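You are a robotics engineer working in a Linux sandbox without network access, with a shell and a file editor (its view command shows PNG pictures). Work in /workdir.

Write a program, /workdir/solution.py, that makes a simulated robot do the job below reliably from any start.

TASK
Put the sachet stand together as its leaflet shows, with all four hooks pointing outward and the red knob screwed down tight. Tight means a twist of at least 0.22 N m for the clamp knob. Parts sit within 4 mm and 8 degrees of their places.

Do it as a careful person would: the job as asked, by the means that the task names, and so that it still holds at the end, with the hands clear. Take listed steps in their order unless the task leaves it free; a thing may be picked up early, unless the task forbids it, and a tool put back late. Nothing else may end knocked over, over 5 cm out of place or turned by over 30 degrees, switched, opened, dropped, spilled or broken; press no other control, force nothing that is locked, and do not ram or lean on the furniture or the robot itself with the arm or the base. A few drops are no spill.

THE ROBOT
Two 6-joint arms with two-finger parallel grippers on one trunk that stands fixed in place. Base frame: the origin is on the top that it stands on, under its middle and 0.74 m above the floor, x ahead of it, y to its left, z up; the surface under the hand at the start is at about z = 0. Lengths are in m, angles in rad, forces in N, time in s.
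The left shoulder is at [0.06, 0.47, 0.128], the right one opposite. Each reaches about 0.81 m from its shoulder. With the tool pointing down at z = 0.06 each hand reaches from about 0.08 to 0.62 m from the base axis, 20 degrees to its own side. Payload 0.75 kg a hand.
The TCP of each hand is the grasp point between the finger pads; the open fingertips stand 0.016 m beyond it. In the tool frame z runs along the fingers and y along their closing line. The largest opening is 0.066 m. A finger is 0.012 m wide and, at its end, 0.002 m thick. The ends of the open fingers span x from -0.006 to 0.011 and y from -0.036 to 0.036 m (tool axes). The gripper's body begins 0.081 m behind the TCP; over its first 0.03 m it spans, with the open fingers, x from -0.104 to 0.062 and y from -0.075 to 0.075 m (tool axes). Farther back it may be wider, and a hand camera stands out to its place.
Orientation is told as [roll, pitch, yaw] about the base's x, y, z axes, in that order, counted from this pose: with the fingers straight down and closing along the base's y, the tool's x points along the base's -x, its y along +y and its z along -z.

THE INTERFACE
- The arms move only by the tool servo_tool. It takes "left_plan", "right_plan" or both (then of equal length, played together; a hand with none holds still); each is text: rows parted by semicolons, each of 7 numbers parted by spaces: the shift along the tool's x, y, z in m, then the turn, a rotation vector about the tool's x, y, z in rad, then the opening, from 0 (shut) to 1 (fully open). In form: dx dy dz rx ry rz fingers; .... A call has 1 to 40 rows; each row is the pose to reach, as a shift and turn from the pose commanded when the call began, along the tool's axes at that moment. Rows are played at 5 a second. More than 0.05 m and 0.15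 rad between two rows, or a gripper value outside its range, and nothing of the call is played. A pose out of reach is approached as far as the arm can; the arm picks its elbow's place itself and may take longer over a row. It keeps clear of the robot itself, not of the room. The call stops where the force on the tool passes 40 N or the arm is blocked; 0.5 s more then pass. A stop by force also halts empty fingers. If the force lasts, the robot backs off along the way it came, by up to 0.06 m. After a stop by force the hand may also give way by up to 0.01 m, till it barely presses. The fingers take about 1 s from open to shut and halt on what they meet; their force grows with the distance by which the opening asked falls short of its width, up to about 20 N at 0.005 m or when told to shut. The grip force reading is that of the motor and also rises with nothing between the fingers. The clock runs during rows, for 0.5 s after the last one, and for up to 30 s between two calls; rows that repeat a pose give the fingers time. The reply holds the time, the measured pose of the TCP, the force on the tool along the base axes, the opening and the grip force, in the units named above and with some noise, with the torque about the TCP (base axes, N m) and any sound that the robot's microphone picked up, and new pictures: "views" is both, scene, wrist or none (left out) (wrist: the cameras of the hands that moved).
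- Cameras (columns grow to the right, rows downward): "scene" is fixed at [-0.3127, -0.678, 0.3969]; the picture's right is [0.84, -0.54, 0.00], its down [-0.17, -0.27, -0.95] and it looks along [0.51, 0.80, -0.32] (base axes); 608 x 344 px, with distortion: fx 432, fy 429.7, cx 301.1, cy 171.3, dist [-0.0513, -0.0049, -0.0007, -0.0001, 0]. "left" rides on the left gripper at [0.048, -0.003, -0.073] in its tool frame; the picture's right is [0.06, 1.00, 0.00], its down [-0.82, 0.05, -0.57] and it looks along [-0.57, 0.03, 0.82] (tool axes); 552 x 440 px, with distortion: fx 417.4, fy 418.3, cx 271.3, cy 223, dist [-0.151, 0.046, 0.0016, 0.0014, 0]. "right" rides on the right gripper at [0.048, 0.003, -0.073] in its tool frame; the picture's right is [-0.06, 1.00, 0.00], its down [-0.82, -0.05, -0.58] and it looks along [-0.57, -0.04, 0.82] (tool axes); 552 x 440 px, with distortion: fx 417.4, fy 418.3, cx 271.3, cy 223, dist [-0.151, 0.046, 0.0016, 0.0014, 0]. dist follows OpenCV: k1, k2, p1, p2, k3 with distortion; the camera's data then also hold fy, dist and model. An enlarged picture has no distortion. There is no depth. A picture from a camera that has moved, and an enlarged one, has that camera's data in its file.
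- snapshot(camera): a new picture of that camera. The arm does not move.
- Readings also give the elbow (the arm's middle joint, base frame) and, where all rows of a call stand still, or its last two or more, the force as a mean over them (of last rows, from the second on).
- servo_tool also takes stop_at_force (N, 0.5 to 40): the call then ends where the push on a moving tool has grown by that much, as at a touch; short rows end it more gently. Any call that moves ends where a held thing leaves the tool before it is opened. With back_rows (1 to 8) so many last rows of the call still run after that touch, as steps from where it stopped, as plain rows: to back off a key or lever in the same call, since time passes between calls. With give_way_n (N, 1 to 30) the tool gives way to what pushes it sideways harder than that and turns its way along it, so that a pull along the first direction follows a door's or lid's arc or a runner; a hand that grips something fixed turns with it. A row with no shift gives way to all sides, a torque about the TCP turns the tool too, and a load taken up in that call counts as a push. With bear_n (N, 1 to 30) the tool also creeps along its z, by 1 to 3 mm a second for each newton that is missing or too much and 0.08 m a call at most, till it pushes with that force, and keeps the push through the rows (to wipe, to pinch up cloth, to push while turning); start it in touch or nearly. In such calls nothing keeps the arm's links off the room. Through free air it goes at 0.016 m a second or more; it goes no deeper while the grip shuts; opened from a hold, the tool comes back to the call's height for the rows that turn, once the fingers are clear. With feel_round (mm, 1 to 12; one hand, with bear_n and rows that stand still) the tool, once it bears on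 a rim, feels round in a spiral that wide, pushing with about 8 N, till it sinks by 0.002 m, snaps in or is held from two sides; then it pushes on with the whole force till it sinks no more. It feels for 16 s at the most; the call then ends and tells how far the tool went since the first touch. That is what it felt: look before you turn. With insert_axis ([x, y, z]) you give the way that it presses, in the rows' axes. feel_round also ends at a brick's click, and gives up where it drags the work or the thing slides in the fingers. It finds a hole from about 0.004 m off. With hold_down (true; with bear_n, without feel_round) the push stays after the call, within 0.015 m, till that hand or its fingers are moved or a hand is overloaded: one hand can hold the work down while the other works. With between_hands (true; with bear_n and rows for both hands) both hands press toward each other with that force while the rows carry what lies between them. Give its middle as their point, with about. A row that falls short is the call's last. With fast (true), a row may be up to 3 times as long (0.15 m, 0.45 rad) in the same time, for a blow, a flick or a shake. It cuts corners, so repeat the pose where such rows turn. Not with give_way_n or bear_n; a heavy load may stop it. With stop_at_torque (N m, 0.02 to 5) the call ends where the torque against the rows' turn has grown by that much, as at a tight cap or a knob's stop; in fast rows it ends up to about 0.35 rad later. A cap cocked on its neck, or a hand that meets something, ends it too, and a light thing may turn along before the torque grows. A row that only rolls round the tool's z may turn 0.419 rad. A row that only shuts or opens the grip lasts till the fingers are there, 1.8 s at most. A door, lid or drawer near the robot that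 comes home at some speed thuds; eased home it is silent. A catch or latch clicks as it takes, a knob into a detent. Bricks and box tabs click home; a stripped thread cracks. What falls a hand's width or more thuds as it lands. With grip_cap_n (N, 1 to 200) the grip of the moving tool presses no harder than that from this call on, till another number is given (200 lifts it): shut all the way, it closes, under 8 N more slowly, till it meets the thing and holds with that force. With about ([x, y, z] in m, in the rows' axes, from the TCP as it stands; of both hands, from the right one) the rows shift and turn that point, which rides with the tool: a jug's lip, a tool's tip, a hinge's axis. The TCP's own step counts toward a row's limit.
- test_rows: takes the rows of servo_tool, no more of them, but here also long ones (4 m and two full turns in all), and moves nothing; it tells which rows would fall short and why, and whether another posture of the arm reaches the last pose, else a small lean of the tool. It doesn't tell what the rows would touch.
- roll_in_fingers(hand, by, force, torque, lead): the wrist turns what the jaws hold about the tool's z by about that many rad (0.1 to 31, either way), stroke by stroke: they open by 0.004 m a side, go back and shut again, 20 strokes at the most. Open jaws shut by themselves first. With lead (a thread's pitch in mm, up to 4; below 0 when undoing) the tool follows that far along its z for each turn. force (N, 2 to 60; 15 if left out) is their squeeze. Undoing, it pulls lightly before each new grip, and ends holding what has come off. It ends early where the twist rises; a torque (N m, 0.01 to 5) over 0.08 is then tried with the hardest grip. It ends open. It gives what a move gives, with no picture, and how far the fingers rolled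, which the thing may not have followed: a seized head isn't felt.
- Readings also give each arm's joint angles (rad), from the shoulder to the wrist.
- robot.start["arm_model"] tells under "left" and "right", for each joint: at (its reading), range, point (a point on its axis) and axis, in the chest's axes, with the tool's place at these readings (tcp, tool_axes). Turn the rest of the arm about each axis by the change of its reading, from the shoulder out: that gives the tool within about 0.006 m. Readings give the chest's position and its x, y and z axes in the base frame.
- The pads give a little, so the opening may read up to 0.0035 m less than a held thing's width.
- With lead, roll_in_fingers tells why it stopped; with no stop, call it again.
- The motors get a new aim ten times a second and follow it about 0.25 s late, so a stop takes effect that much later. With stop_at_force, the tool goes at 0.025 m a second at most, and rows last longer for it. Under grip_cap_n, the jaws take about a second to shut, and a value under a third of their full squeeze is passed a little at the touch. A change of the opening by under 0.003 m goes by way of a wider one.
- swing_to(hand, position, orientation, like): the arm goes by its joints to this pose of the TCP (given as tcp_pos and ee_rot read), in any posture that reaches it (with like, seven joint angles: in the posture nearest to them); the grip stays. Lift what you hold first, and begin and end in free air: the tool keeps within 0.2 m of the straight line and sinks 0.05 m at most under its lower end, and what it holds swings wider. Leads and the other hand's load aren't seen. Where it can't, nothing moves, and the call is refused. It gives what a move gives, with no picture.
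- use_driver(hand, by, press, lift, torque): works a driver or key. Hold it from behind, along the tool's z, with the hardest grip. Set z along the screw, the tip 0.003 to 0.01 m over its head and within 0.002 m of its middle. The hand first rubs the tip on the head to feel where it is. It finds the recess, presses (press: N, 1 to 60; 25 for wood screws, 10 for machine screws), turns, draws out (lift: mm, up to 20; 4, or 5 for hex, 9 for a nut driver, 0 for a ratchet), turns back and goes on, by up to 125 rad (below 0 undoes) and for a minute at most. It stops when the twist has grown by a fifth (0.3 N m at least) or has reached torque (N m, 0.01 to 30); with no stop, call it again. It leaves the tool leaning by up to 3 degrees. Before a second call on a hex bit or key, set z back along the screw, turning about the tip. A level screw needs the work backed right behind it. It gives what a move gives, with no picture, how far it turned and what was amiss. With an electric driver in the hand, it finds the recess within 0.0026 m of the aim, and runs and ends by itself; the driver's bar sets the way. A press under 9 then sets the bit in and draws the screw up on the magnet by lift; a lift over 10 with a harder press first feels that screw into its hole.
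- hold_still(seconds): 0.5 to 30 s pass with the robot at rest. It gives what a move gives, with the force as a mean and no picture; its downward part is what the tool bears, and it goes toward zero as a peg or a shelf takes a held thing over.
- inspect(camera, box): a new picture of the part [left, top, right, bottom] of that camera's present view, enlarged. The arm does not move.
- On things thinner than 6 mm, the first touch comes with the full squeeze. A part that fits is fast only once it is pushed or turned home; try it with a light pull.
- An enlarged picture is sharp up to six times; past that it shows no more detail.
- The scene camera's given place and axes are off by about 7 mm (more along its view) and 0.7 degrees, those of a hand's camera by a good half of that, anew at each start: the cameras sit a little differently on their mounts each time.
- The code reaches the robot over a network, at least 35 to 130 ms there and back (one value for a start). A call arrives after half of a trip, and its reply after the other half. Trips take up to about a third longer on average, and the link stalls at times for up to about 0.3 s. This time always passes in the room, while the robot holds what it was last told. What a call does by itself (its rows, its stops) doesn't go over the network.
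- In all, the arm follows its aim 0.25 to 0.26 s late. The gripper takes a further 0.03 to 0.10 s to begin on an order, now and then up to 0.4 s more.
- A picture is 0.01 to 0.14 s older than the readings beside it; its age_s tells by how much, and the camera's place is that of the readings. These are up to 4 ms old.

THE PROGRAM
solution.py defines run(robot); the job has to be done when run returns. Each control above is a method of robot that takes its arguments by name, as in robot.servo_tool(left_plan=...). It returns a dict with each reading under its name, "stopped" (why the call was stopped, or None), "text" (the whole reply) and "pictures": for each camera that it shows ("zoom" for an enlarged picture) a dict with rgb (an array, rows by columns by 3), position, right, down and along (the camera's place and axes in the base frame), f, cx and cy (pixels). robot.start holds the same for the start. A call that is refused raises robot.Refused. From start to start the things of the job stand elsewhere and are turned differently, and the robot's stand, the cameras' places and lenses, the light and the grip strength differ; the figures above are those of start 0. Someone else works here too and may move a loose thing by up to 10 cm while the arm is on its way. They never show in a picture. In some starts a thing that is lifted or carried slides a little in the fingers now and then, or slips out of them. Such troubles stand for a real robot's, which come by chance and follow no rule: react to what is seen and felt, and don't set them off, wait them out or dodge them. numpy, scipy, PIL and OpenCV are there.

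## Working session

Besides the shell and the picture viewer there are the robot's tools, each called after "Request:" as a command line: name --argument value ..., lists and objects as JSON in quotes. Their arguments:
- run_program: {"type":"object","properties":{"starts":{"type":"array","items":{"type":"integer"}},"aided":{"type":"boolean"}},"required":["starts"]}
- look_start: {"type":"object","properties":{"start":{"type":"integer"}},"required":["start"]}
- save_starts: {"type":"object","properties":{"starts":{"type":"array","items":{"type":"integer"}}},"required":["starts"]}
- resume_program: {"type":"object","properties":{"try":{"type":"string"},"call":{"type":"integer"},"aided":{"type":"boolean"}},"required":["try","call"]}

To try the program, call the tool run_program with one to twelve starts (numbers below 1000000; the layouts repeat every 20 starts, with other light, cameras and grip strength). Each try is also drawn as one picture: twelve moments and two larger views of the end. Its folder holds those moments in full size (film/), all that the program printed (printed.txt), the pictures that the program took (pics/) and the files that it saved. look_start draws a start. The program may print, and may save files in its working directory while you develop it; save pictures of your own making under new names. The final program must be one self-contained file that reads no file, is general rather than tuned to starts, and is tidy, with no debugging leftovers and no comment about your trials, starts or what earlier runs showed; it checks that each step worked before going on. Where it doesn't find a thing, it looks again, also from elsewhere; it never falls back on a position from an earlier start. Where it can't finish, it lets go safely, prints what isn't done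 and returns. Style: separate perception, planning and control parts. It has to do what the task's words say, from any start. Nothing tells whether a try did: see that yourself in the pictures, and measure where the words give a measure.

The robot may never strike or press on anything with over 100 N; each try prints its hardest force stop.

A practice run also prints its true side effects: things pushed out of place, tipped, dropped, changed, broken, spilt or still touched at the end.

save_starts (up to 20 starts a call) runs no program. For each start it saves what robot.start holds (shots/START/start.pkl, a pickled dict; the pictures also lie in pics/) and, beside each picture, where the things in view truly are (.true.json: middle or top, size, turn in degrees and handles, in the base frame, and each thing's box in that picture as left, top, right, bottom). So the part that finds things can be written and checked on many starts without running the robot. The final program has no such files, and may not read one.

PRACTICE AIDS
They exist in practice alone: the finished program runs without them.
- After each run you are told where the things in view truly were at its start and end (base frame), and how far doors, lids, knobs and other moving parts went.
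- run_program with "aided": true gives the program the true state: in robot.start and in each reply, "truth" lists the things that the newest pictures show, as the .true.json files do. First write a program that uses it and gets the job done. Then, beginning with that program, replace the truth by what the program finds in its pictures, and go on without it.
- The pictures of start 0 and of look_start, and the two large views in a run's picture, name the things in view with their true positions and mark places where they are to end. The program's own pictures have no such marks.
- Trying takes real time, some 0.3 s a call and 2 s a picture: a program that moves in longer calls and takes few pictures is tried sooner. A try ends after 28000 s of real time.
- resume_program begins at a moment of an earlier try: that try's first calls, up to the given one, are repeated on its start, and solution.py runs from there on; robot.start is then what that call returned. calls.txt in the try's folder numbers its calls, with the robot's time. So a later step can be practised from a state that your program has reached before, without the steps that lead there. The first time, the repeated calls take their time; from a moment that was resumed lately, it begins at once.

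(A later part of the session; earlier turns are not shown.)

```bash
cd /workdir && cat src/80_task.py
```

```text
# ======================================================================================
# The job: moving about and handling the parts
# ======================================================================================

# Poses of the left hand, mirrored for the right: place, the camera's heading, the tool's lean and where it leans to.
WATCH_POSE = ((0.24, 0.34, 0.29), -88, 26, -88)
SURVEY_POSES = [((0.22, 0.33, 0.3), -70, 0, 0), ((0.33, 0.16, 0.29), 70, 28, -50), ((0.27, 0.14, 0.28), -70, 14, -30),
                ((0.2, 0.16, 0.28), -115, 15, -150), ((0.27, 0.3, 0.29), 175, 8, 60), WATCH_POSE]
LAST_LOOK = 0.02  # how far short of a grasp a hand checks its aim


def viewpoint(hand, place, yaw, lean, towards):
    mirror = np.sign(hand.shoulder[1])
    axis = np.cross(turn(Z, mirror * towards * DEG)[:3, 0], Z)
    return shift(np.multiply(place, (1, mirror, 1))) @ turn(axis, lean * DEG) @ turn(Z, mirror * yaw * DEG) @ pose(DOWN)


class Handling:
    def __init__(self, robot):
        self.world = World(robot.start)
        self.eyes = Eyes(robot, self.world)
        self.planner = Planner(self.world)
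        self.arms = {hand: Arm(robot, hand, self.world.hands) for hand in self.world.hands}

    def move(self, hand, tool):
        self.arms[hand].leave()
        self.arms[hand].travel(self.planner.route(hand, hand.joints(tool)), 0.6 if hand.load else 1.0)

    def park(self, hand):
        tool = viewpoint(hand, *WATCH_POSE)
        if distance(hand.tool, tool) > 0.03:
            self.move(hand, tool)
        if not hand.load and self.arms[hand].opening < FULL_OPENING:
            self.arms[hand].set_fingers(FULL_OPENING)

    def tour(self):
        """Go to each of the survey poses and yield the hand and its view."""
        for hand in self.world.hands:
            for place in SURVEY_POSES:
                self.move(hand, viewpoint(hand, *place))
                self.eyes.steady()
                yield hand, self.eyes.view(hand)

    def survey(self):
        """Calibrate the arms and the cameras on the board, and find the parts."""
        world, eyes = self.world, self.eyes
        calibration = Calibration(world, eyes.scene_camera)
        for hand in world.hands:
            calibration.add_fingers(hand, eyes.lenses[hand.side])
            self.move(hand, viewpoint(hand, *SURVEY_POSES[0]))
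        view = eyes.view()
        view.camera = eyes.scene_camera
        find_furniture(world, view)
        calibration.add(view)
        for hand, view in self.tour():
            calibration.add(view, hand)
        log("offsets", [(hand.offsets.angles / DEG).round(1) for hand in world.hands])  #D
        for part in (*world.hooks, world.knob, world.hub):
            search(world, part, calibration.views, calibration.views)
        shot(calibration.views, world.things(), world.things(), "survey")  #D

    def find(self, part):
        """Look for a loose part from where the hands rest, then from all around."""
        for hand in self.world.hands:
            self.park(hand)
        self.eyes.steady()
        views = [self.eyes.view(hand) for hand in self.world.hands] + [self.eyes.view()]
        if not search(self.world, part, views, views, SURE):
            for _, view in self.tour():
                views.append(view)
                if search(self.world, part, [view], views, SURE):
                    break
            else:
                search(self.world, part, views, views)
        shot(views, [part], self.world.things(), "find")  #D
        for hand in self.world.hands:
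            self.park(hand)

    def take(self, hand, part, grasp):
        """Go to a part, correct the aim by eye on the way in and grip it."""
        arm = self.arms[hand]
        self.move(hand, part.frame @ grasp.frame @ shift(-STAND_OFF * Z))
        arm.set_fingers(FULL_OPENING)
        arm.way_out = hand.tool
        for back, speed, within in ((LAST_LOOK, 0.5, (1.5, 2.5)), (0.0, 0.25, (0.9, 0.9))):
            self.eyes.steady()
            self.eyes.follow_part(part, self.eyes.view(hand))
            tool = part.frame @ grasp.frame @ shift(-back * Z)
            if back:
                arm.set_fingers(grasp.opening)
            arm.glide(tool, speed)
            arm.settle(tool, within=within, tries=3)
        arm.set_fingers(0)
        log("closed", hand.side, round(hand.opening * 1e3, 1), round(grasp.width * 1e3, 1))  #D
        if not grasp.grips(hand.opening):
            arm.set_fingers(grasp.opening)
            raise Setback(f"the fingers missed the {part.kind.name}")
        offset = twist_of(inv(hand.tool) @ part.frame @ grasp.frame) * (1, 0, 1, 0, 1, 0)
        hand.load, hand.grasp, hand.grip = part, grasp, frame_of(offset) @ inv(grasp.frame)

    def let_go(self, hand):
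        arm = self.arms[hand]
        hand.load, arm.way_out = None, hand.tool @ shift(-STAND_OFF * Z)
        arm.set_fingers(hand.grasp.opening)
        arm.leave()

    def check_load(self, hand):
        self.eyes.steady()
        if not self.eyes.follow_load(hand, self.eyes.view(hand)):
            raise Setback(f"the {hand.load.kind.name} is not seen in the hand")

    def pick(self, hand, part, grasp):
        self.park(self.world.other(hand))
        self.take(hand, part, grasp)
        self.arms[hand].way_out = shift(LIFT) @ hand.tool
        self.arms[hand].leave()
        self.check_load(hand)

    def hand_over(self, giver, grasp, tool):
        taker, part = self.world.other(giver), giver.load
        self.park(taker)
        self.move(giver, tool)
        self.check_load(giver)
        giver.load = None
        try:
            self.take(taker, part, grasp)
        except Setback:
            giver.load, part.frame = part, giver.tool @ giver.grip
            self.planner.doubt(taker, grasp)
            raise
        self.arms[taker].way_out = None
        self.let_go(giver)
        self.check_load(taker)
        self.park(giver)

    def set_down(self, hand, frame):
        arm, part = self.arms[hand], hand.load
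        self.park(self.world.other(hand))
        self.move(hand, shift(LIFT) @ frame @ inv(hand.grip))
        self.eyes.steady()
        self.eyes.follow_load(hand, self.eyes.view(hand))
        arm.way_out, tool = hand.tool, frame @ inv(hand.grip)
        arm.glide(shift(8 * MM * Z) @ tool, 0.25)
        arm.settle(shift(8 * MM * Z) @ tool, within=(2, 1.5), tries=2)
        arm.glide(shift(-2 * MM * Z) @ tool, 0.1, free=False)
        self.let_go(hand)
        part.frame = self.world.rested(part.kind, part.frame)


# ======================================================================================
# The job: building parts in
# ======================================================================================

STROKE = 5.5  # how far the wrist turns the knob with one grip
TIGHT, TIGHT_ENOUGH = 0.38, 0.3  # readings of the twist, which include the wrist's friction
WRIST_STIFFNESS = 12.8  # N m per rad


class Insertion:
    """Takes the part in a hand into a seat on its parent."""

    def __init__(self, handling, hand, parent, seat):
        self.handling, self.hand, self.parent, self.seat = handling, hand, parent, seat
        self.arm, self.part, self.joint = handling.arms[hand], hand.load, JOINTS[hand.load.kind]

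    def tool(self, offset):
        """The hand's pose with the part at an offset from its seat."""
        tool = self.parent.frame @ self.seat @ shift(offset) @ inv(self.hand.grip)
        return self.hand.eased(tool, apply(self.hand.grip, self.joint.tip))

    def look(self):
        """Where the part's tip truly is, counted from where it has to end."""
        if not self.handling.eyes.line_up(self.hand, apply(self.part.frame, self.joint.tip)):
            raise Setback(f"the {self.part.kind.name} is not seen in the hand")
        log("miss", ((apply(inv(self.parent.frame @ self.seat) @ self.part.frame, self.joint.tip) - self.joint.tip) * 1e3).round(1), tw(inv(self.parent.frame @ self.seat) @ self.part.frame)[3:])  #D
        return apply(inv(self.parent.frame @ self.seat) @ self.part.frame, self.joint.tip) - self.joint.tip

    def line_up(self):
        self.look()
        for _ in range(4):
            self.arm.settle(self.tool(self.joint.start), apply(self.hand.grip, self.joint.tip), (0.5, 1.2), 5)
            miss = self.look() - self.joint.start
            if np.hypot(*miss[:2]) < 0.9 * MM and miss[2] < 2.5 * MM:
                break

    def sink(self):
        """Lower the part until it is home; tells whether it got there."""
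        self.arm.glide(self.tool(self.joint.start - 9 * MM * Z), 0.08, free=False)
        for push in (2 * MM, 5 * MM, 9 * MM):
            self.arm.glide(self.tool(-push * Z), 0.15, free=False)
            height = self.look()[2]
            if height < SEATED or height > self.joint.entry - 3 * MM:
                break
        return height < SEATED

    def run(self):
        self.handling.park(self.handling.world.other(self.hand))
        self.handling.move(self.hand, self.tool(self.joint.hover))
        for _ in range(3):
            self.arm.way_out = self.tool(self.joint.hover)
            self.line_up()
            if self.sink():
                return
            self.arm.glide(self.tool(self.joint.start + 4 * MM * Z), 0.15)
        raise Setback(f"the {self.part.kind.name} does not go home")


class Threading(Insertion):
    """Sets the knob on the stud with the wrist wound back, so that the first stroke catches the thread."""

    def run(self):
        roll = self.hand.roll(self.hand.joints(self.tool(0 * Z)))
        self.seat = self.seat @ turn(Z, roll + STROKE / 2)
        super().run()
        self.arm.roll(STROKE)


class Job(Handling):
    def next_step(self):
        """The parts that come next in the leaflet, their parent and the seats that are still free."""
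        world = self.world
        for part, parent in ((world.post, world.foot), (world.hub, world.post), (world.knob, world.hub)):
            if not part.parent:
                return [part], parent, JOINTS[part.kind].seats
        taken = [id(hook.seat) for hook in world.hooks if hook.parent]
        return ([hook for hook in world.hooks if not hook.parent], world.hub,
                [seat for seat in JOINTS[HOOK].seats if id(seat) not in taken])

    def confirm(self, hand, part, parent):
        """Count a part as built in if it is seen in its seat."""
        if self.eyes.sits(hand, part, parent, JOINTS[part.kind].entry):
            part.parent = parent
        return part.parent is parent

    def deliver(self, hand, parent, seats):
        """Build a hand's load in, or else pass it on to a hold that allows that."""
        part = hand.load
        if part.kind is HOOK and any(seat is part.seat for seat in seats):
            seats = [part.seat]
        goals = [parent.frame @ seat for seat in seats]
        choice = self.planner.placing(hand, goals)
        if choice is None:
            finishes = self.planner.final_costs(part, goals)
            meeting = self.planner.meeting(hand, finishes)
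            log("pass on", len(finishes), meeting and gname(meeting[0]))  #D
            if meeting:
                self.hand_over(hand, *meeting)
            else:
                self.set_down(hand, self.planner.resting_place(hand, finishes))
            return
        part.seat = seats[choice]
        (Threading if part.kind is KNOB else Insertion)(self, hand, parent, part.seat).run()
        self.let_go(hand)
        if not self.confirm(hand, part, parent):
            raise Setback(f"the {part.kind.name} is not seen in its seat")

    def turn_home(self, hand, gap):
        """One stroke on the knob, in small steps where it nears the hub; tells whether it has come tight."""
        arm = self.arms[hand]
        free_run = np.clip((gap - 0.4 * MM) / THREAD_PITCH * 2 * np.pi, 0, STROKE)
        twists = []
        for angle in [free_run] + [0.15] * int((STROKE - free_run) / 0.15):
            arm.roll(angle)
            twists.append(hand.twist)
            if hand.twist > TIGHT or sum(twist > TIGHT_ENOUGH for twist in twists) > 3:
                log("twists", np.round(twists, 2))  #D
                return True
        log("twists", np.round(twists, 2))  #D
        return False

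    def centre_play(self, hand):
        """Tightening leaves the post against one side of its socket; ease it back without loosening the knob."""
        self.arms[hand].roll(-hand.twist / WRIST_STIFFNESS)
        for _ in range(3):
            if hand.twist > -0.04:
                self.arms[hand].roll(-1.5 * DEG)
                log("back", round(hand.twist, 2))  #D

    def tighten(self):
        world, knob = self.world, self.world.knob
        hand, grasp = self.planner.screwing()
        arm, gaps = self.arms[hand], []
        self.park(world.other(hand))
        self.move(hand, knob.frame @ grasp.frame @ shift(-STAND_OFF * Z))
        arm.way_out = hand.tool
        while len(gaps) < 4 or gaps[-1] < gaps[-4] - THREAD_PITCH / 2:
            arm.set_fingers(0.9 * FULL_OPENING)
            arm.roll(-STROKE / 2 - hand.roll(arm.present_aim()))
            gaps.append(self.eyes.knob_gap(hand))
            axis, height = world.hub.frame[:3, 2], grasp.frame[2, 3]
            tool = pose(aligning(hand.tool[:3, 2], -axis)[:3, :3] @ hand.tool[:3, :3], apply(knob.frame, height * Z))
            arm.way_out = tool @ shift(-STAND_OFF * Z)
            if distance(hand.tool, tool) > 0.01:
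                arm.glide(tool, 0.3)
            arm.settle(tool, 0 * Z, (0.8, 1.5), 3)
            arm.set_fingers(0)
            if not grasp.grips(hand.opening):
                break
            hand.load, hand.grasp, hand.grip = knob, grasp, inv(hand.tool) @ knob.frame
            try:
                arm.glide(shift(-5 * MM * Z) @ hand.tool, 0.2, free=False)
                world.knob_tight = self.turn_home(hand, gaps[-1]) and gaps[-1] < 2 * THREAD_PITCH
                if world.knob_tight:
                    self.centre_play(hand)
                    break
            finally:
                hand.load, arm.way_out = None, hand.tool @ shift(-STAND_OFF * Z)
                arm.set_fingers(0.9 * FULL_OPENING)
        arm.set_fingers(0.9 * FULL_OPENING)
        arm.leave()
        if not world.knob_tight:
            self.planner.doubt(hand, grasp)
            raise Setback("the knob does not come tight")
        self.eyes.knob_gap(hand)

    def advance(self):
        """Do the next thing that the state of the work calls for."""
        world = self.world
        if world.knob.parent and not world.knob_tight:
            return self.tighten()
        parts, parent, seats = self.next_step()
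        for hand in world.hands:
            if hand.load:
                return self.deliver(hand, parent, seats)
        for part in parts:
            if part.frame is None and part.searches < 2:
                part.searches += 1
                if part.seat is not None:
                    for hand in world.hands:
                        self.park(hand)
                    if any(self.confirm(hand, part, parent) for hand in world.hands):
                        return None
                return self.find(part) if part.frame is None else None
        parts = [part for part in parts if part.frame is not None]
        if not parts:
            raise Impasse("a part cannot be found")
        part, (hand, grasp), choice = self.planner.next_pick(parts, [parent.frame @ seat for seat in seats])
        part.searches, part.seat = 0, seats[choice]
        try:
            return self.pick(hand, part, grasp)
        except Setback:
            self.planner.doubt(hand, grasp)
            raise

    def recover(self):
        """Get the hands clear and find out what they still hold."""
        for hand in self.world.hands:
            self.arms[hand].leave()
        for hand in self.world.hands:
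            if hand.load:
                self.eyes.steady()
                if not hand.grasp.grips(hand.opening):
                    hand.load.frame, hand.load = None, None
                elif not self.eyes.follow_load(hand, self.eyes.view(hand)):
                    self.put_aside(hand)

    def put_aside(self, hand):
        """Let go of a load close above a free place, however it is held."""
        part = hand.load
        self.park(self.world.other(hand))
        self.move(hand, shift(0.012 * Z) @ self.planner.resting_place(hand, {}) @ inv(hand.grip))
        self.let_go(hand)
        part.frame = None

    def review(self):
        """Look at the finished stand from where the hands rest; a hook that has left its slot counts as loose again."""
        for hand in self.world.hands:
            self.park(hand)
        for hook in self.world.hooks:
            hook.parent = None
            any(self.confirm(hand, hook, self.world.hub) for hand in self.world.hands)

    def assemble(self):
        self.survey()
        troubled = False
        for _ in range(MOST_STEPS):
            checkpoint(self, "step")  #D
            try:
                if troubled:
                    troubled = False
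                    self.recover()
                if self.world.undone():
                    self.advance()
                else:
                    self.review()
                    if not self.world.undone():
                        return
            except Setback as setback:
                log("SETBACK", setback)  #D
                troubled = True

    def withdraw(self):
        """Put down what is still held and take the hands away."""
        for hand in self.world.hands:
            try:
                if hand.load:
                    self.put_aside(hand)
                self.park(hand)
            except Setback as setback:
                print(f"The {hand.side} hand could not withdraw: {setback}.")


MOST_STEPS = 70


def run(robot):
    job = Job(robot)
    try:
        job.assemble()
    except (Setback, Impasse) as reason:
        print(f"Giving up: {reason}.")
    job.withdraw()
    if job.world.undone():
        print(f"Not done: {', '.join(job.world.undone())}.")
```

```bash
cd /workdir && cat dev/build.py && python3 dev/build.py && ls runs | tail -5 && wc solution.py && cat dev/stack.py dev/replay.py
```

```text
#!/usr/bin/env python3
"""build.py [final | extra.py]: concatenates src/ into solution.py"""
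import glob,sys,re
src=''.join(open(f).read()+'\n' for f in sorted(glob.glob('/workdir/src/[0-9]*.py')))
if sys.argv[1:]==['final']:
    src='\n'.join(l for l in src.split('\n') if not l.rstrip().endswith('#D'))
    src=re.sub(r'\n+(?=# ={80,}\n# [A-Z])','\n\n\n',src).rstrip()+'\n'
else:
    for f in sys.argv[1:]: src+='\n'+open(f).read()
    src+=open('/workdir/dev/wrap.py').read()
open('/workdir/solution.py','w').write(src); compile(src,'solution.py','exec'); print(src.count('\n'),'lines')
2134 lines
011_start4
012_start4
013_start4
014_start4
015_start4
  2134  12191 104328 solution.py
#!/usr/bin/env python3
"""stack.py run pattern... [scale=] -> tmp/a.png"""
import sys,glob
from PIL import Image
args=sys.argv[2:]; sc=1
if args[-1].startswith('x'): sc=float(args.pop()[1:])
fs=[f for p in args for f in sorted(glob.glob(f'/workdir/runs/{sys.argv[1]}*/s{p}*.jpg'))]
ims=[Image.open(f) for f in fs]; print([f.split('/')[-1] for f in fs])
x=y=h=0; pos=[]
for i in ims:
    if x and x+i.width>1800: x=0;y+=h;h=0
    pos.append((x,y)); x+=i.width; h=max(h,i.height)
W=Image.new('RGB',(max(p[0]+i.width for p,i in zip(pos,ims)),y+h))
for p,i in zip(pos,ims): W.paste(i,p)
W.resize((int(W.width*sc),int(W.height*sc)),Image.LANCZOS).save('/workdir/tmp/a.png')
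# offline replay of recorded calls from a checkpoint:  job=replay('012_start4',167); then call perception code
exec(open('/workdir/dev/lib.py').read())
_w=open('/workdir/dev/wrap.py').read()
exec(_w[_w.index('_SKIP ='):_w.index('def checkpoint')])
class Replay:
    class Refused(Exception): pass
    def __init__(s,run):
        s.C=calls_of(glob.glob('/workdir/runs/'+run+'*')[0]); s.start=fat(s.C[0][2]); s.k=0
        s.first=sum(1 for l in open(glob.glob('/workdir/runs/'+run+'*')[0]+'/calls.txt') if l[:1].isdigit() or l.strip()[:1].isdigit())-(len(s.C)-1)
    def goto(s,call): s.k=call-s.first
    def __getattr__(s,name):
        def call(**kw):
            s.k+=1
            while s.C[s.k][0]!=name or ('camera' in kw and s.C[s.k][1]['camera']!=kw['camera']): s.k+=1
            return fat(s.C[s.k][2])
        return call
def replay(run,ck,call=None):
    R=Replay(run); job=Job(R)
    state,n=pickle.load(open(glob.glob('/workdir/runs/'+run+'*')[0]+'/ck%03d.pkl'%ck,'rb'))
    for o,d in zip(_objects(job),state): vars(o).update({k:_unpack(job,v) for k,v in d.items()})
    R.goto(ck if call is None else call); job.R=R
    return job
```

Request:
run_program --starts '[1,2,3,4]' --aided true

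```text
start 1: the program ran to its end; ended at 1036 s after 541 calls; force stops 1, the hardest at 40 N; side effects: none; picture: runs/016_start1/film.png
truly, at the start (base frame, m): stand foot middle [0.257, -0.013, 0.033], turned -90.0 degrees; square post middle [0.388, 0.116, 0.092], turned -90.0 degrees; cross hub middle [0.273, 0.246, 0.015], turned 66.0 degrees; display hook middle [0.266, -0.235, 0.016], turned 86.0 degrees; display hook middle [0.417, -0.264, 0.011], turned 113.0 degrees; display hook middle [0.236, -0.13, 0.016], turned -178.0 degrees; display hook middle [0.225, -0.255, 0.012], turned 78.0 degrees; clamp knob middle [0.412, -0.087, 0.033], turned 61.0 degrees; stand kit board middle [0.302, -0.014, 0.017], turned -90.0 degrees; stand leaflet middle [0.579, -0.035, 0.133], turned -90.0 degrees; red dishcloth middle [0.398, -0.514, 0.019]; yellow duster middle [0.365, 0.435, 0.014]
truly, at the end (base frame, m): stand foot middle [0.257, -0.013, 0.033], turned -90.0 degrees; square post middle [0.257, -0.014, 0.108], turned 180.0 degrees; cross hub middle [0.257, -0.014, 0.168], turned -2.0 degrees; display hook middle [0.267, -0.235, 0.016], turned 86.0 degrees; display hook middle [0.417, -0.264, 0.011], turned 113.0 degrees; display hook middle [0.355, 0.184, 0.016], turned 143.0 degrees; display hook middle [0.259, 0.058, 0.18], turned 89.0 degrees; clamp knob middle [0.257, -0.014, 0.199], turned -129.0 degrees; yellow duster middle [0.365, 0.435, 0.014]; red dishcloth middle [0.398, -0.514, 0.019]; stand kit board middle [0.302, -0.014, 0.017], turned -90.0 degrees
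Not done: hook not in place, hook not in place, hook not in place.

start 2: the program ran to its end; ended at 601 s after 391 calls; force stops 0; side effects: none; picture: runs/016_start2/film.png
truly, at the start (base frame, m): stand foot middle [0.201, -0.018, 0.033], turned -45.0 degrees; square post middle [0.389, 0.099, 0.092], turned -89.0 degrees; cross hub middle [0.22, 0.173, 0.017], turned -51.0 degrees; display hook middle [0.179, -0.241, 0.012], turned 11.0 degrees; display hook middle [0.173, -0.197, 0.016], turned 158.0 degrees; display hook middle [0.337, -0.259, 0.016], turned 174.0 degrees; display hook middle [0.377, -0.215, 0.016], turned -7.0 degrees; clamp knob middle [0.383, 0.217, 0.033], turned -25.0 degrees; stand kit board middle [0.307, -0.033, 0.017], turned -89.0 degrees; stand leaflet middle [0.577, -0.009, 0.133], turned -90.0 degrees; red dishcloth middle [0.398, -0.514, 0.019]; yellow duster middle [0.365, 0.435, 0.014]
truly, at the end (base frame, m): stand foot middle [0.202, -0.018, 0.033], turned -45.0 degrees; square post middle [0.201, -0.018, 0.108], turned -46.0 degrees; cross hub middle [0.201, -0.019, 0.168], turned -46.0 degrees; display hook middle [0.179, -0.241, 0.012], turned 11.0 degrees; display hook middle [0.173, -0.197, 0.016], turned 158.0 degrees; display hook middle [0.337, -0.259, 0.016], turned 174.0 degrees; display hook middle [0.377, -0.215, 0.016], turned -7.0 degrees; clamp knob middle [0.201, -0.018, 0.206], turned 150.0 degrees; yellow duster middle [0.365, 0.435, 0.014]; red dishcloth middle [0.398, -0.514, 0.019]; stand kit board middle [0.307, -0.033, 0.017], turned -89.0 degrees
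solution.py:435: RuntimeWarning: divide by zero encountered in divide
  excess = angle_between(wrist, shoulder) - np.arccos(np.clip((a * a + b * b - REACH ** 2) / (2 * a * b), -1, 1))
Not done: knob not in place, hook not in place, hook not in place, hook not in place, hook not in place, knob not tight.

start 3: the program ran to its end; ended at 811 s after 458 calls; force stops 1, the hardest at 44 N; side effects: none; picture: runs/016_start3/film.png
truly, at the start (base frame, m): stand foot middle [0.264, -0.035, 0.033], turned -90.0 degrees; square post middle [0.394, 0.095, 0.092], turned -90.0 degrees; cross hub middle [0.197, 0.169, 0.017], turned -162.0 degrees; display hook middle [0.213, -0.283, 0.011], turned 104.0 degrees; display hook middle [0.127, -0.142, 0.007], turned 84.0 degrees; display hook middle [0.369, -0.265, 0.016], turned -60.0 degrees; display hook middle [0.406, -0.05, 0.016], turned 17.0 degrees; clamp knob middle [0.409, 0.001, 0.033], turned 175.0 degrees; stand kit board middle [0.309, -0.035, 0.017], turned -90.0 degrees; stand leaflet middle [0.585, -0.017, 0.133], turned -89.0 degrees; yellow duster middle [0.364, 0.435, 0.014]; red dishcloth middle [0.398, -0.514, 0.019]
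truly, at the end (base frame, m): stand foot middle [0.172, -0.108, 0.033], turned -88.0 degrees; square post middle [0.172, -0.108, 0.108], turned -178.0 degrees; cross hub middle [0.172, -0.108, 0.168], turned -173.0 degrees; display hook middle [0.085, 0.038, 0.016], turned 107.0 degrees; display hook middle [0.067, -0.151, 0.007], turned 72.0 degrees; display hook middle [0.183, -0.179, 0.18], turned -80.0 degrees; display hook middle [0.28, -0.278, 0.016], turned 34.0 degrees; clamp knob middle [0.172, -0.108, 0.2], turned -11.0 degrees; yellow duster middle [0.364, 0.435, 0.014]; red dishcloth middle [0.398, -0.514, 0.019]; stand kit board middle [0.226, -0.104, 0.017], turned -92.0 degrees
  r = _umath_linalg.det(a, signature=signature)
~~^^^^^^^^^^^^^^^^^^^^^^^^
    raise LinAlgError("SVD did not converge")
numpy.linalg.LinAlgError: SVD did not converge

start 4: the program ran to its end; ended at 905 s after 491 calls; force stops 1, the hardest at 40 N; side effects: hs hub is still touched; picture: runs/016_start4/film.png
truly, at the start (base frame, m): stand foot middle [0.264, -0.035, 0.033], turned -90.0 degrees; square post middle [0.394, 0.095, 0.092], turned -90.0 degrees; cross hub middle [0.182, 0.174, 0.017], turned -75.0 degrees; display hook middle [0.325, -0.151, 0.016], turned -163.0 degrees; display hook middle [0.084, -0.174, 0.007], turned 178.0 degrees; display hook middle [0.345, -0.279, 0.016], turned -167.0 degrees; display hook middle [0.375, -0.069, 0.016], turned -96.0 degrees; clamp knob middle [0.431, -0.134, 0.033], turned 74.0 degrees; stand kit board middle [0.309, -0.035, 0.017], turned -90.0 degrees; stand leaflet middle [0.575, -0.048, 0.133], turned -91.0 degrees; red dishcloth middle [0.398, -0.514, 0.019]; yellow duster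 middle [0.365, 0.435, 0.014]
truly, at the end (base frame, m): stand foot middle [0.264, -0.035, 0.033], turned -90.0 degrees; square post middle [0.264, -0.035, 0.108], turned 180.0 degrees; cross hub middle [0.263, -0.027, 0.205], turned -90.0 degrees; display hook middle [0.325, -0.151, 0.016], turned -163.0 degrees; display hook middle [0.084, -0.174, 0.007], turned 178.0 degrees; display hook middle [0.345, -0.279, 0.016], turned -167.0 degrees; display hook middle [0.375, -0.069, 0.016], turned -96.0 degrees; clamp knob middle [0.431, -0.134, 0.033], turned 74.0 degrees; stand kit board middle [0.309, -0.035, 0.017], turned -90.0 degrees; stand leaflet middle [0.575, -0.048, 0.133], turned -91.0 degrees; yellow duster middle [0.365, 0.435, 0.014]
The right hand could not withdraw: there is no place to put the hub down.
Not done: hub not in place, knob not in place, hook not in place, hook not in place, hook not in place, hook not in place, knob not tight.
```

```bash
cd /workdir && grep -v "side view\|settled" runs/016_start1/log.txt | cut -c1-170 | awk 'NR>28' | head -190
```

```text
[ 41  89.3] search hook 0.55 [ 265.2 -265.1   13.3  106.7   -4.4   -7.2]
[ 41  89.3] search hook 0.23 [ 268.4 -268.3   15.   -89.8   -1.2    0.7]
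[ 41  89.3] search hook 0.04 [ 370.9  314.3    7.1   -7.7 -124.   124.6]
[ 41  89.3] search knob 0.97 [406.3 -88.3   8.8   0.1  -0.1 -75. ]
[ 41  89.3] search hub 0.26 [ 91.1 379.    7.5  -3.5  -1.4  67.8]
[ 41  89.3] search hub 0.19 [ -75.5 -398.2    7.6    2.    -1.1   22.8]
[ 41  89.3] search hub 0.88 [269.7 245.4  14.8  -9.5   6.3  65.4]
[ 41  89.3] CHECKPOINT step
[ 41  89.3] plan 0.6 post left [0,0,108|0.0,0.0,-1.0|x-1.0] goal 3
[ 45 125.0] follow post 0.81 [-0.8  0.5  0.3  0.   0.4  0.3]
[ 51 132.2] follow post 0.79 [ 0.2 -0.2  0.1  0.  -0.1  0.3]
[ 56 138.3] closed left 15.3 16.0
[ 59 141.0] load post 0.74 [-1.5  0.1  1.4  0.2  1.7 -0.5]
[ 59 141.0] CHECKPOINT step
[ 64 148.9] stand 0.96 [-0.1 -0.5  0.5 -0.1 -0.4  0.8]
[ 64 148.9] load post 0.78 [-0.1 -0.1 -0.4 -0.1 -1.7 -0.1]
[ 64 148.9] together {'foot': 0.87, 'post': 0.81}
[ 64 148.9] miss [ 3.9 -1.2 43. ] [-0.7 -1.  -2. ]
[ 70 154.6] stand 0.95 [ 0.   0.4  0.4  0.3 -0.3 -1. ]
[ 70 154.6] load post 0.67 [ 1.3 -0.1 -0.9  0.3 -0.5 -0.2]
[ 70 154.6] together {'foot': 0.84, 'post': 0.83}
[ 70 154.6] miss [ 0.4 -0.5 34.6] [-0.4 -0.3 -0.4]
[ 76 161.9] stand 0.95 [-0.1  0.1  0.2  0.3 -0.2 -1. ]
[ 76 161.9] load post 0.69 [ 0.  -0.1 -0.3  0.1 -0.8 -0.1]
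[ 76 161.9] together {'foot': 0.82, 'post': 0.86}
[ 76 161.9] miss [ 2.4 -0.1  1.4] [ 0.3 -1.6  0.5]
[ 80 169.0] stand 0.94 [-0.3  0.2 -0.3 -0.1 -0.2 -0.7]
[ 82 169.0] together {'foot': 0.92}
[ 82 169.0] sits post 0.83 [-0.7  0.4  0.5 -0.1  0.6  0.5]
[ 82 169.0] CHECKPOINT step
[ 82 169.0] plan 0.4 hub left [0,30,-4|0.0,0.0,-1.0|x+0.0] goal 1
[ 86 181.4] follow hub 0.95 [ 0.1  0.4  0.5  0.2 -0.4 -0.1]
[ 90 185.9] follow hub 0.94 [-0.2 -0.2 -0.1  0.1  0.1  0. ]
[ 92 189.1] closed left 23.2 24.0
[ 95 192.1] load hub 0.89 [-0.2  0.1  0.3  0.1 -0.3 -0.3]
[ 95 192.1] CHECKPOINT step
[100 198.6] stand 0.93 [ 0.3 -0.4  0.3  0.1 -0.1 -0.8]
[100 198.6] load hub 0.94 [-0.  -0.   0.2 -0.  -0.2  0. ]
[100 198.6] together {'foot': 0.95, 'post': 0.83, 'hub': 0.96}
[100 198.6] miss [-1.3 -1.3 41.6] [ 0.4 -0.3  0.1]
[109 208.6] stand 0.92 [ 0.1 -0.1 -0.2 -0.   0.   0.4]
[109 208.6] load hub 0.93 [-0.1  0.   0.3  0.1 -0.3  0. ]
[109 208.6] together {'foot': 0.94, 'post': 0.85, 'hub': 0.95}
[109 208.6] miss [ 0.6  0.6 34.9] [ 0.5  0.2 -0.1]
[115 215.5] stand 0.92 [ 0.   0.1  0.1  0.   0.  -0.2]
[115 215.5] load hub 0.9 [-0.   0.   0.2  0.1 -0.3  0.1]
[115 215.5] together {'foot': 0.94, 'post': 0.9, 'hub': 0.95}
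[115 215.5] miss [0.5 0.4 0.7] [-0.2 -0.4  0.3]
[119 221.9] stand 0.9 [-0.4  0.7 -0.2  0.2 -0.1 -0.4]
[121 221.9] together {'foot': 0.95, 'post': 0.89}
[121 221.9] sits hub 0.75 [ 0.5  0.4  0.5 -0.2  0.1  0.3]
[121 221.9] CHECKPOINT step
[121 221.9] plan 0.6 knob right [1,-3,30|0.0,0.0,-1.0|x+0.4] goal 0
[127 236.5] follow knob 0.89 [ 0.1 -0.2  0.1 -0.9  0.4  0.7]
[131 240.6] follow knob 0.79 [ 0.1  0.6  0.3  0.3 -0.4  0. ]
[136 248.4] closed right 33.5 34.3
[139 251.1] load knob 0.67 [ 0.4  0.  -0.1  0.  -0.  -0.3]
[139 251.1] CHECKPOINT step
[145 264.6] stand 0.96 [ 0.8 -0.3 -0.1  0.1 -0.3 -0.8]
[145 264.6] load knob 0.69 [ 0.1 -0.  -0.  -0.1 -0.2 -0.3]
[145 264.6] together {'foot': 0.97, 'post': 0.79, 'hub': 0.96, 'knob': 0.74}
[145 264.6] miss [-0.7 -0.2 16.7] [0.2 0.  0.1]
[154 275.7] stand 0.96 [ 0.1 -0.   0.1 -0.1 -0.  -0.6]
[154 275.7] load knob 0.69 [ 0.3 -0.1 -0.6 -0.1  0.  -0.2]
[154 275.7] together {'foot': 0.97, 'post': 0.83, 'hub': 0.95, 'knob': 0.71}
[154 275.7] miss [-0.4 -0.7 10.3] [ 0.5  0.2 -0.3]
[160 283.2] stand 0.95 [-0.3  0.2 -0.1  0.1  0.  -0.3]
[160 283.2] load knob 0.66 [ 0.4 -0.1 -0.7 -0.3 -0.3 -0.2]
[160 283.2] together {'foot': 0.96, 'post': 0.86, 'hub': 0.94, 'knob': 0.69}
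[160 283.2] miss [-0.2 -0.3 -0.1] [-0.3 -0.  -0.1]
[165 294.4] stand 0.97 [-0.8  0.1 -0.6 -0.   0.2 -0.3]
[167 294.4] together {'foot': 0.95, 'post': 0.76, 'hub': 0.94}
[167 294.4] sits knob 0.69 [  0.3  -0.1  -1.1   0.2   0.2 -13. ]
[167 294.4] CHECKPOINT step
[172 306.8] stand 0.95 [ 0.5  0.1  0.5 -0.  -0.2  0. ]
[174 306.8] together {'foot': 0.96, 'post': 0.81, 'hub': 0.95}
[174 306.8] knob gap 0.78 [  0.3  -0.1   6.5   0.3   0.  -18.2]
[180 320.5] twists [0.05]
[185 327.4] stand 0.95 [ 0.1 -0.1 -0.  -0.  -0.  -1.1]
[187 327.4] together {'foot': 0.97, 'post': 0.79, 'hub': 0.95}
[187 327.4] knob gap 0.72 [ 0.4 -0.   5.4  0.3 -0.1 27.7]
[193 340.6] twists [0.03]
[198 347.6] stand 0.95 [-0.3  0.3  0.2  0.1  0.   0.3]
[200 347.6] together {'foot': 0.97, 'post': 0.76, 'hub': 0.95}
[200 347.6] knob gap 0.73 [  0.2   0.2   4.3   0.1  -0.4 117.7]
[206 360.8] twists [0.08]
[211 368.0] stand 0.94 [ 0.1 -0.3  0.1 -0.  -0.  -0.4]
[213 368.0] together {'foot': 0.95, 'post': 0.81, 'hub': 0.95}
[213 368.0] knob gap 0.74 [   0.3    0.1    3.2    0.1    0.7 -151.5]
[219 380.8] twists [0.05]
[224 387.7] stand 0.93 [ 0.1  0.3 -0.2  0.   0.   0.3]
[226 387.7] together {'foot': 0.96, 'post': 0.79, 'hub': 0.95}
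[226 387.7] knob gap 0.76 [   0.2    0.2    2.1    0.4    0.4 -105.5]
[232 400.5] twists [0.03]
[237 407.8] stand 0.93 [ 0.3  0.2  0.1  0.   0.  -0.1]
[239 407.8] together {'foot': 0.97, 'post': 0.75, 'hub': 0.93}
[239 407.8] knob gap 0.79 [  0.1   0.4   1.4   0.2   0.1 -58.2]
[247 421.9] twists [0.11 0.24 0.46]
[249 423.5] back -0.03
[250 424.3] back 0.0
[251 425.1] back -0.03
[256 430.5] stand 0.92 [-1.1 -0.6 -0.1  0.   0.1 -0.3]
[258 430.5] together {'foot': 0.97, 'post': 0.89, 'hub': 0.92}
[258 430.5] knob gap 0.76 [ 0.1  0.3 -0.   0.2 -0.1  6.9]
[258 430.5] CHECKPOINT step
[264 441.4] search hook 0.34 [ 380.2  331.2    6.8   14.5 -119.2 -120.2]
[264 441.4] search hook 0.63 [ 265.7 -261.7    6.8   90.5   -1.9   -2.1]
[285 479.7] search hook 0.4 [ 259.8 -281.4   15.    -1.5   -0.9    4.9]
[285 479.7] search hook 0.17 [344.4 344.7   6.5   7.6 123.4 121.5]
[297 509.3] search hook 0.36 [ 259.  -277.4   22.4 -131.5 -120.7   -5.2]
[300 520.8] search hook 0.33 [ 259.6 -280.9   14.5   -0.4   -0.2    5.9]
[300 520.8] search hook 0.2 [344.1 345.    7.2   7.9 122.  123.5]
[300 520.8] search hook 0.36 [ 259.  -277.4   22.7 -131.9 -120.7   -4.7]
[300 520.8] search hook 0.22 [370.4 332.6   5.9 -80.4  44.2 -45.1]
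[300 520.8] search hook 0.49 [ 264.7 -265.1   12.4  104.7   -3.6   -5.9]
[300 520.8] CHECKPOINT step
[304 550.4] search hook 0.29 [ 368.5  332.3    6.5    8.3 -121.5 -124.9]
[304 550.4] search hook 0.63 [ 265.5 -280.2    6.8  -95.     4.1   -4.4]
[325 589.4] search hook 0.45 [ 261.3 -266.1   11.5  100.5    6.4    6.9]
[325 589.4] search hook 0.21 [347.5 331.   22.9 175.  -34.5   5.1]
[337 620.2] search hook 0.35 [ 267.1 -277.4   22.6 -126.  -125.5    6.2]
[340 632.3] search hook 0.48 [ 264.8 -264.9   11.6  101.4   -2.    -7.9]
[340 632.3] search hook 0.21 [347.2 330.8  22.6 175.2 -37.5   3.8]
[340 632.3] search hook 0.33 [ 267.2 -277.5   22.8 -125.5 -125.7    6.3]
[340 632.3] search hook 0.2 [ 387.7  332.8    6.9   17.2 -119.7 -120. ]
[340 632.3] search hook 0.45 [ 264.8 -266.5    8.9   89.5   -2.7   -8.9]
[340 632.3] CHECKPOINT step
[340 632.3] plan 8.9 hook right [22,-3,8|0.0,-0.9,-0.4|x-1.0] goal 1
[344 666.0] follow hook 0.7 [ 0.8 -0.8  0.5  0.2  1.3  0.3]
[348 671.2] follow hook 0.68 [ 0.5 -0.3  0.1  0.3 -1.6  1. ]
[350 675.0] closed right 2.6 2.8
[353 677.9] load hook 0.8 [ 0.  -0.4 -1.1 -1.2 -1.1 -2. ]
[353 677.9] CHECKPOINT step
[359 691.7] stand 0.93 [ 0.3 -1.2 -0.6 -0.1  0.1 -1.5]
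[359 691.7] load hook 0.65 [ 0.1  0.1  0.3  1.6 -0.4 -0.1]
[359 691.7] together {'foot': 0.87, 'post': 0.92, 'hub': 0.91, 'knob': 0.75, 'hook': 0.63}
[359 691.7] miss [ 4.7  1.1 23.6] [-1.1  0.4 -0.4]
[368 702.6] stand 0.91 [ 0.5  0.2 -0.3  0.  -0.1 -1.1]
[368 702.6] load hook 0.68 [-0.3  0.   1.1  0.7  0.   0.2]
[368 702.6] together {'foot': 0.94, 'post': 0.94, 'hub': 0.91, 'knob': 0.72, 'hook': 0.56}
[368 702.6] miss [ 0.7  0.  16.1] [-0.3  0.3 -0.6]
[374 711.5] stand 0.89 [ 0.  -0.4  0.6 -0.5  0.2 -1.9]
[374 711.5] load hook 0.72 [-0.3 -0.2  0.7  0.1 -0.6 -0.2]
[374 711.5] together {'foot': 0.98, 'post': 0.95, 'hub': 0.89, 'knob': 0.78, 'hook': 0.72}
[374 711.5] miss [ 1.2 -2.  -0.3] [-3.5 -0.5  0.3]
[378 720.5] stand 0.92 [-0.5 -0.5  1.3 -0.3 -0.3 -1.3]
[380 720.5] together {'foot': 0.96, 'post': 0.94, 'hub': 0.95, 'knob': 0.78}
[380 720.5] sits hook 0.58 [ 0.4  0.2  0.   1.  -0.1  1.6]
[380 720.5] CHECKPOINT step
[380 720.5] plan 4.0 hook right [21,-1,9|-0.6,-0.8,-0.0|x+0.8] goal 1
[384 736.4] follow hook 0.61 [-1.  -0.3 -0.3  1.3  0.8  0.8]
[391 746.5] follow hook 0.68 [-1.  -0.9 -0.2  0.8 -1.4  2.2]
[394 751.5] closed right 2.7 2.8
[397 754.5] load hook 0.35 [ 0.   0.1  0.   0.2 -0.2  0.1]
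[397 754.5] load hook 0.53 [ -4.6  -1.    1.4  -6.5 -39.9  -3.3]
[397 754.5] SETBACK the hook is not seen in the hand
[397 754.5] CHECKPOINT step
[399 759.9] load hook 0.37 [-0.1  0.1 -0.2  0.1 -1.   0.1]
[399 759.9] load hook 0.51 [ 0.9 -0.6 -0.5 -2.3 -6.1 -0.7]
[407 785.6] stand 0.85 [ 0.7 -0.1  0.7 -0.4 -0.3  1.3]
[409 785.6] together {'foot': 0.0, 'post': 0.95, 'hub': 0.94, 'knob': 0.85, 'hook': 0.82}
[409 785.6] sits hook 0.24 [-0.2 -0.5  2.9  0.1 -0.1 -0.8]
[411 791.1] stand 0.92 [ 0.5  1.8  0.7  0.  -0.  -0. ]
[413 791.1] together {'foot': 0.0, 'post': 0.95, 'hub': 0.94, 'knob': 0.87, 'hook': 0.86}
[413 791.1] sits hook 0.19 [-0.2 -0.1  3.   1.4 -0.2 -0.8]
[417 796.8] search hook 0.84 [407.8 -25.2  14.7  73.7 -57.7 -59.5]
[417 796.8] CHECKPOINT step
[417 796.8] plan 5.4 hook right [21,-3,9|-0.3,-0.9,-0.0|x+0.9] goal 2
[421 808.4] follow hook 0.79 [ 0.7  0.5 -0.3  1.3  1.2 -0.3]
[427 815.7] follow hook 0.78 [-1.  -0.9 -0.6  0.3 -0.4  1.9]
[432 823.3] closed right 2.4 2.8
[435 826.0] load hook 0.24 [-0.   0.1 -0.1 -0.  -0.4  0.1]
[435 826.0] load hook 0.37 [-0.1 -0.1 -0.3 -0.5  0.2 -2.6]
[435 826.0] SETBACK the hook is not seen in the hand
[435 826.0] CHECKPOINT step
[437 831.6] load hook 0.28 [-0.   0.1 -0.   0.1 -0.3  0.3]
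[437 831.6] load hook 0.34 [-0.2 -0.3 -0.3 -1.8  0.3 -2.5]
[444 854.6] stand 0.87 [-0.4 -1.9 -1.1  0.1  0.  -0.4]
[446 854.6] together {'foot': 0.96, 'post': 0.97, 'hub': 0.92, 'knob': 0.83, 'hook': 0.84}
[446 854.6] sits hook 0.2 [ 0.   1.2  8.4 -1.1 -0.9 -0.3]
[448 860.2] stand 0.96 [ 0.1  3.   0.8  0.2 -0.1 -0.5]
[450 860.2] together {'foot': 0.97, 'post': 0.96, 'hub': 0.93, 'knob': 0.84, 'hook': 0.82}
[450 860.2] sits hook 0.21 [ 0.   1.2  8.6 -1.  -0.8 -0.2]
[454 865.8] search hook 0.87 [373.8 -66.4  15.7  47.3 -96.7 -94.9]
[454 865.8] CHECKPOINT step
[454 865.8] plan 8.3 hook right [61,-3,9|-0.3,-0.9,-0.0|x+0.9] goal 1
[458 876.8] follow hook 0.9 [-0.5 -0.8 -1.3  1.7  0.1  0.4]
[462 881.3] follow hook 0.85 [-0.7  0.  -0.1 -0.5 -0.1 -0.5]
[467 888.7] closed right 2.4 2.8
[470 891.4] load hook 0.66 [-0.  -0.3 -0.6 -0.7  0.2 -0.5]
```

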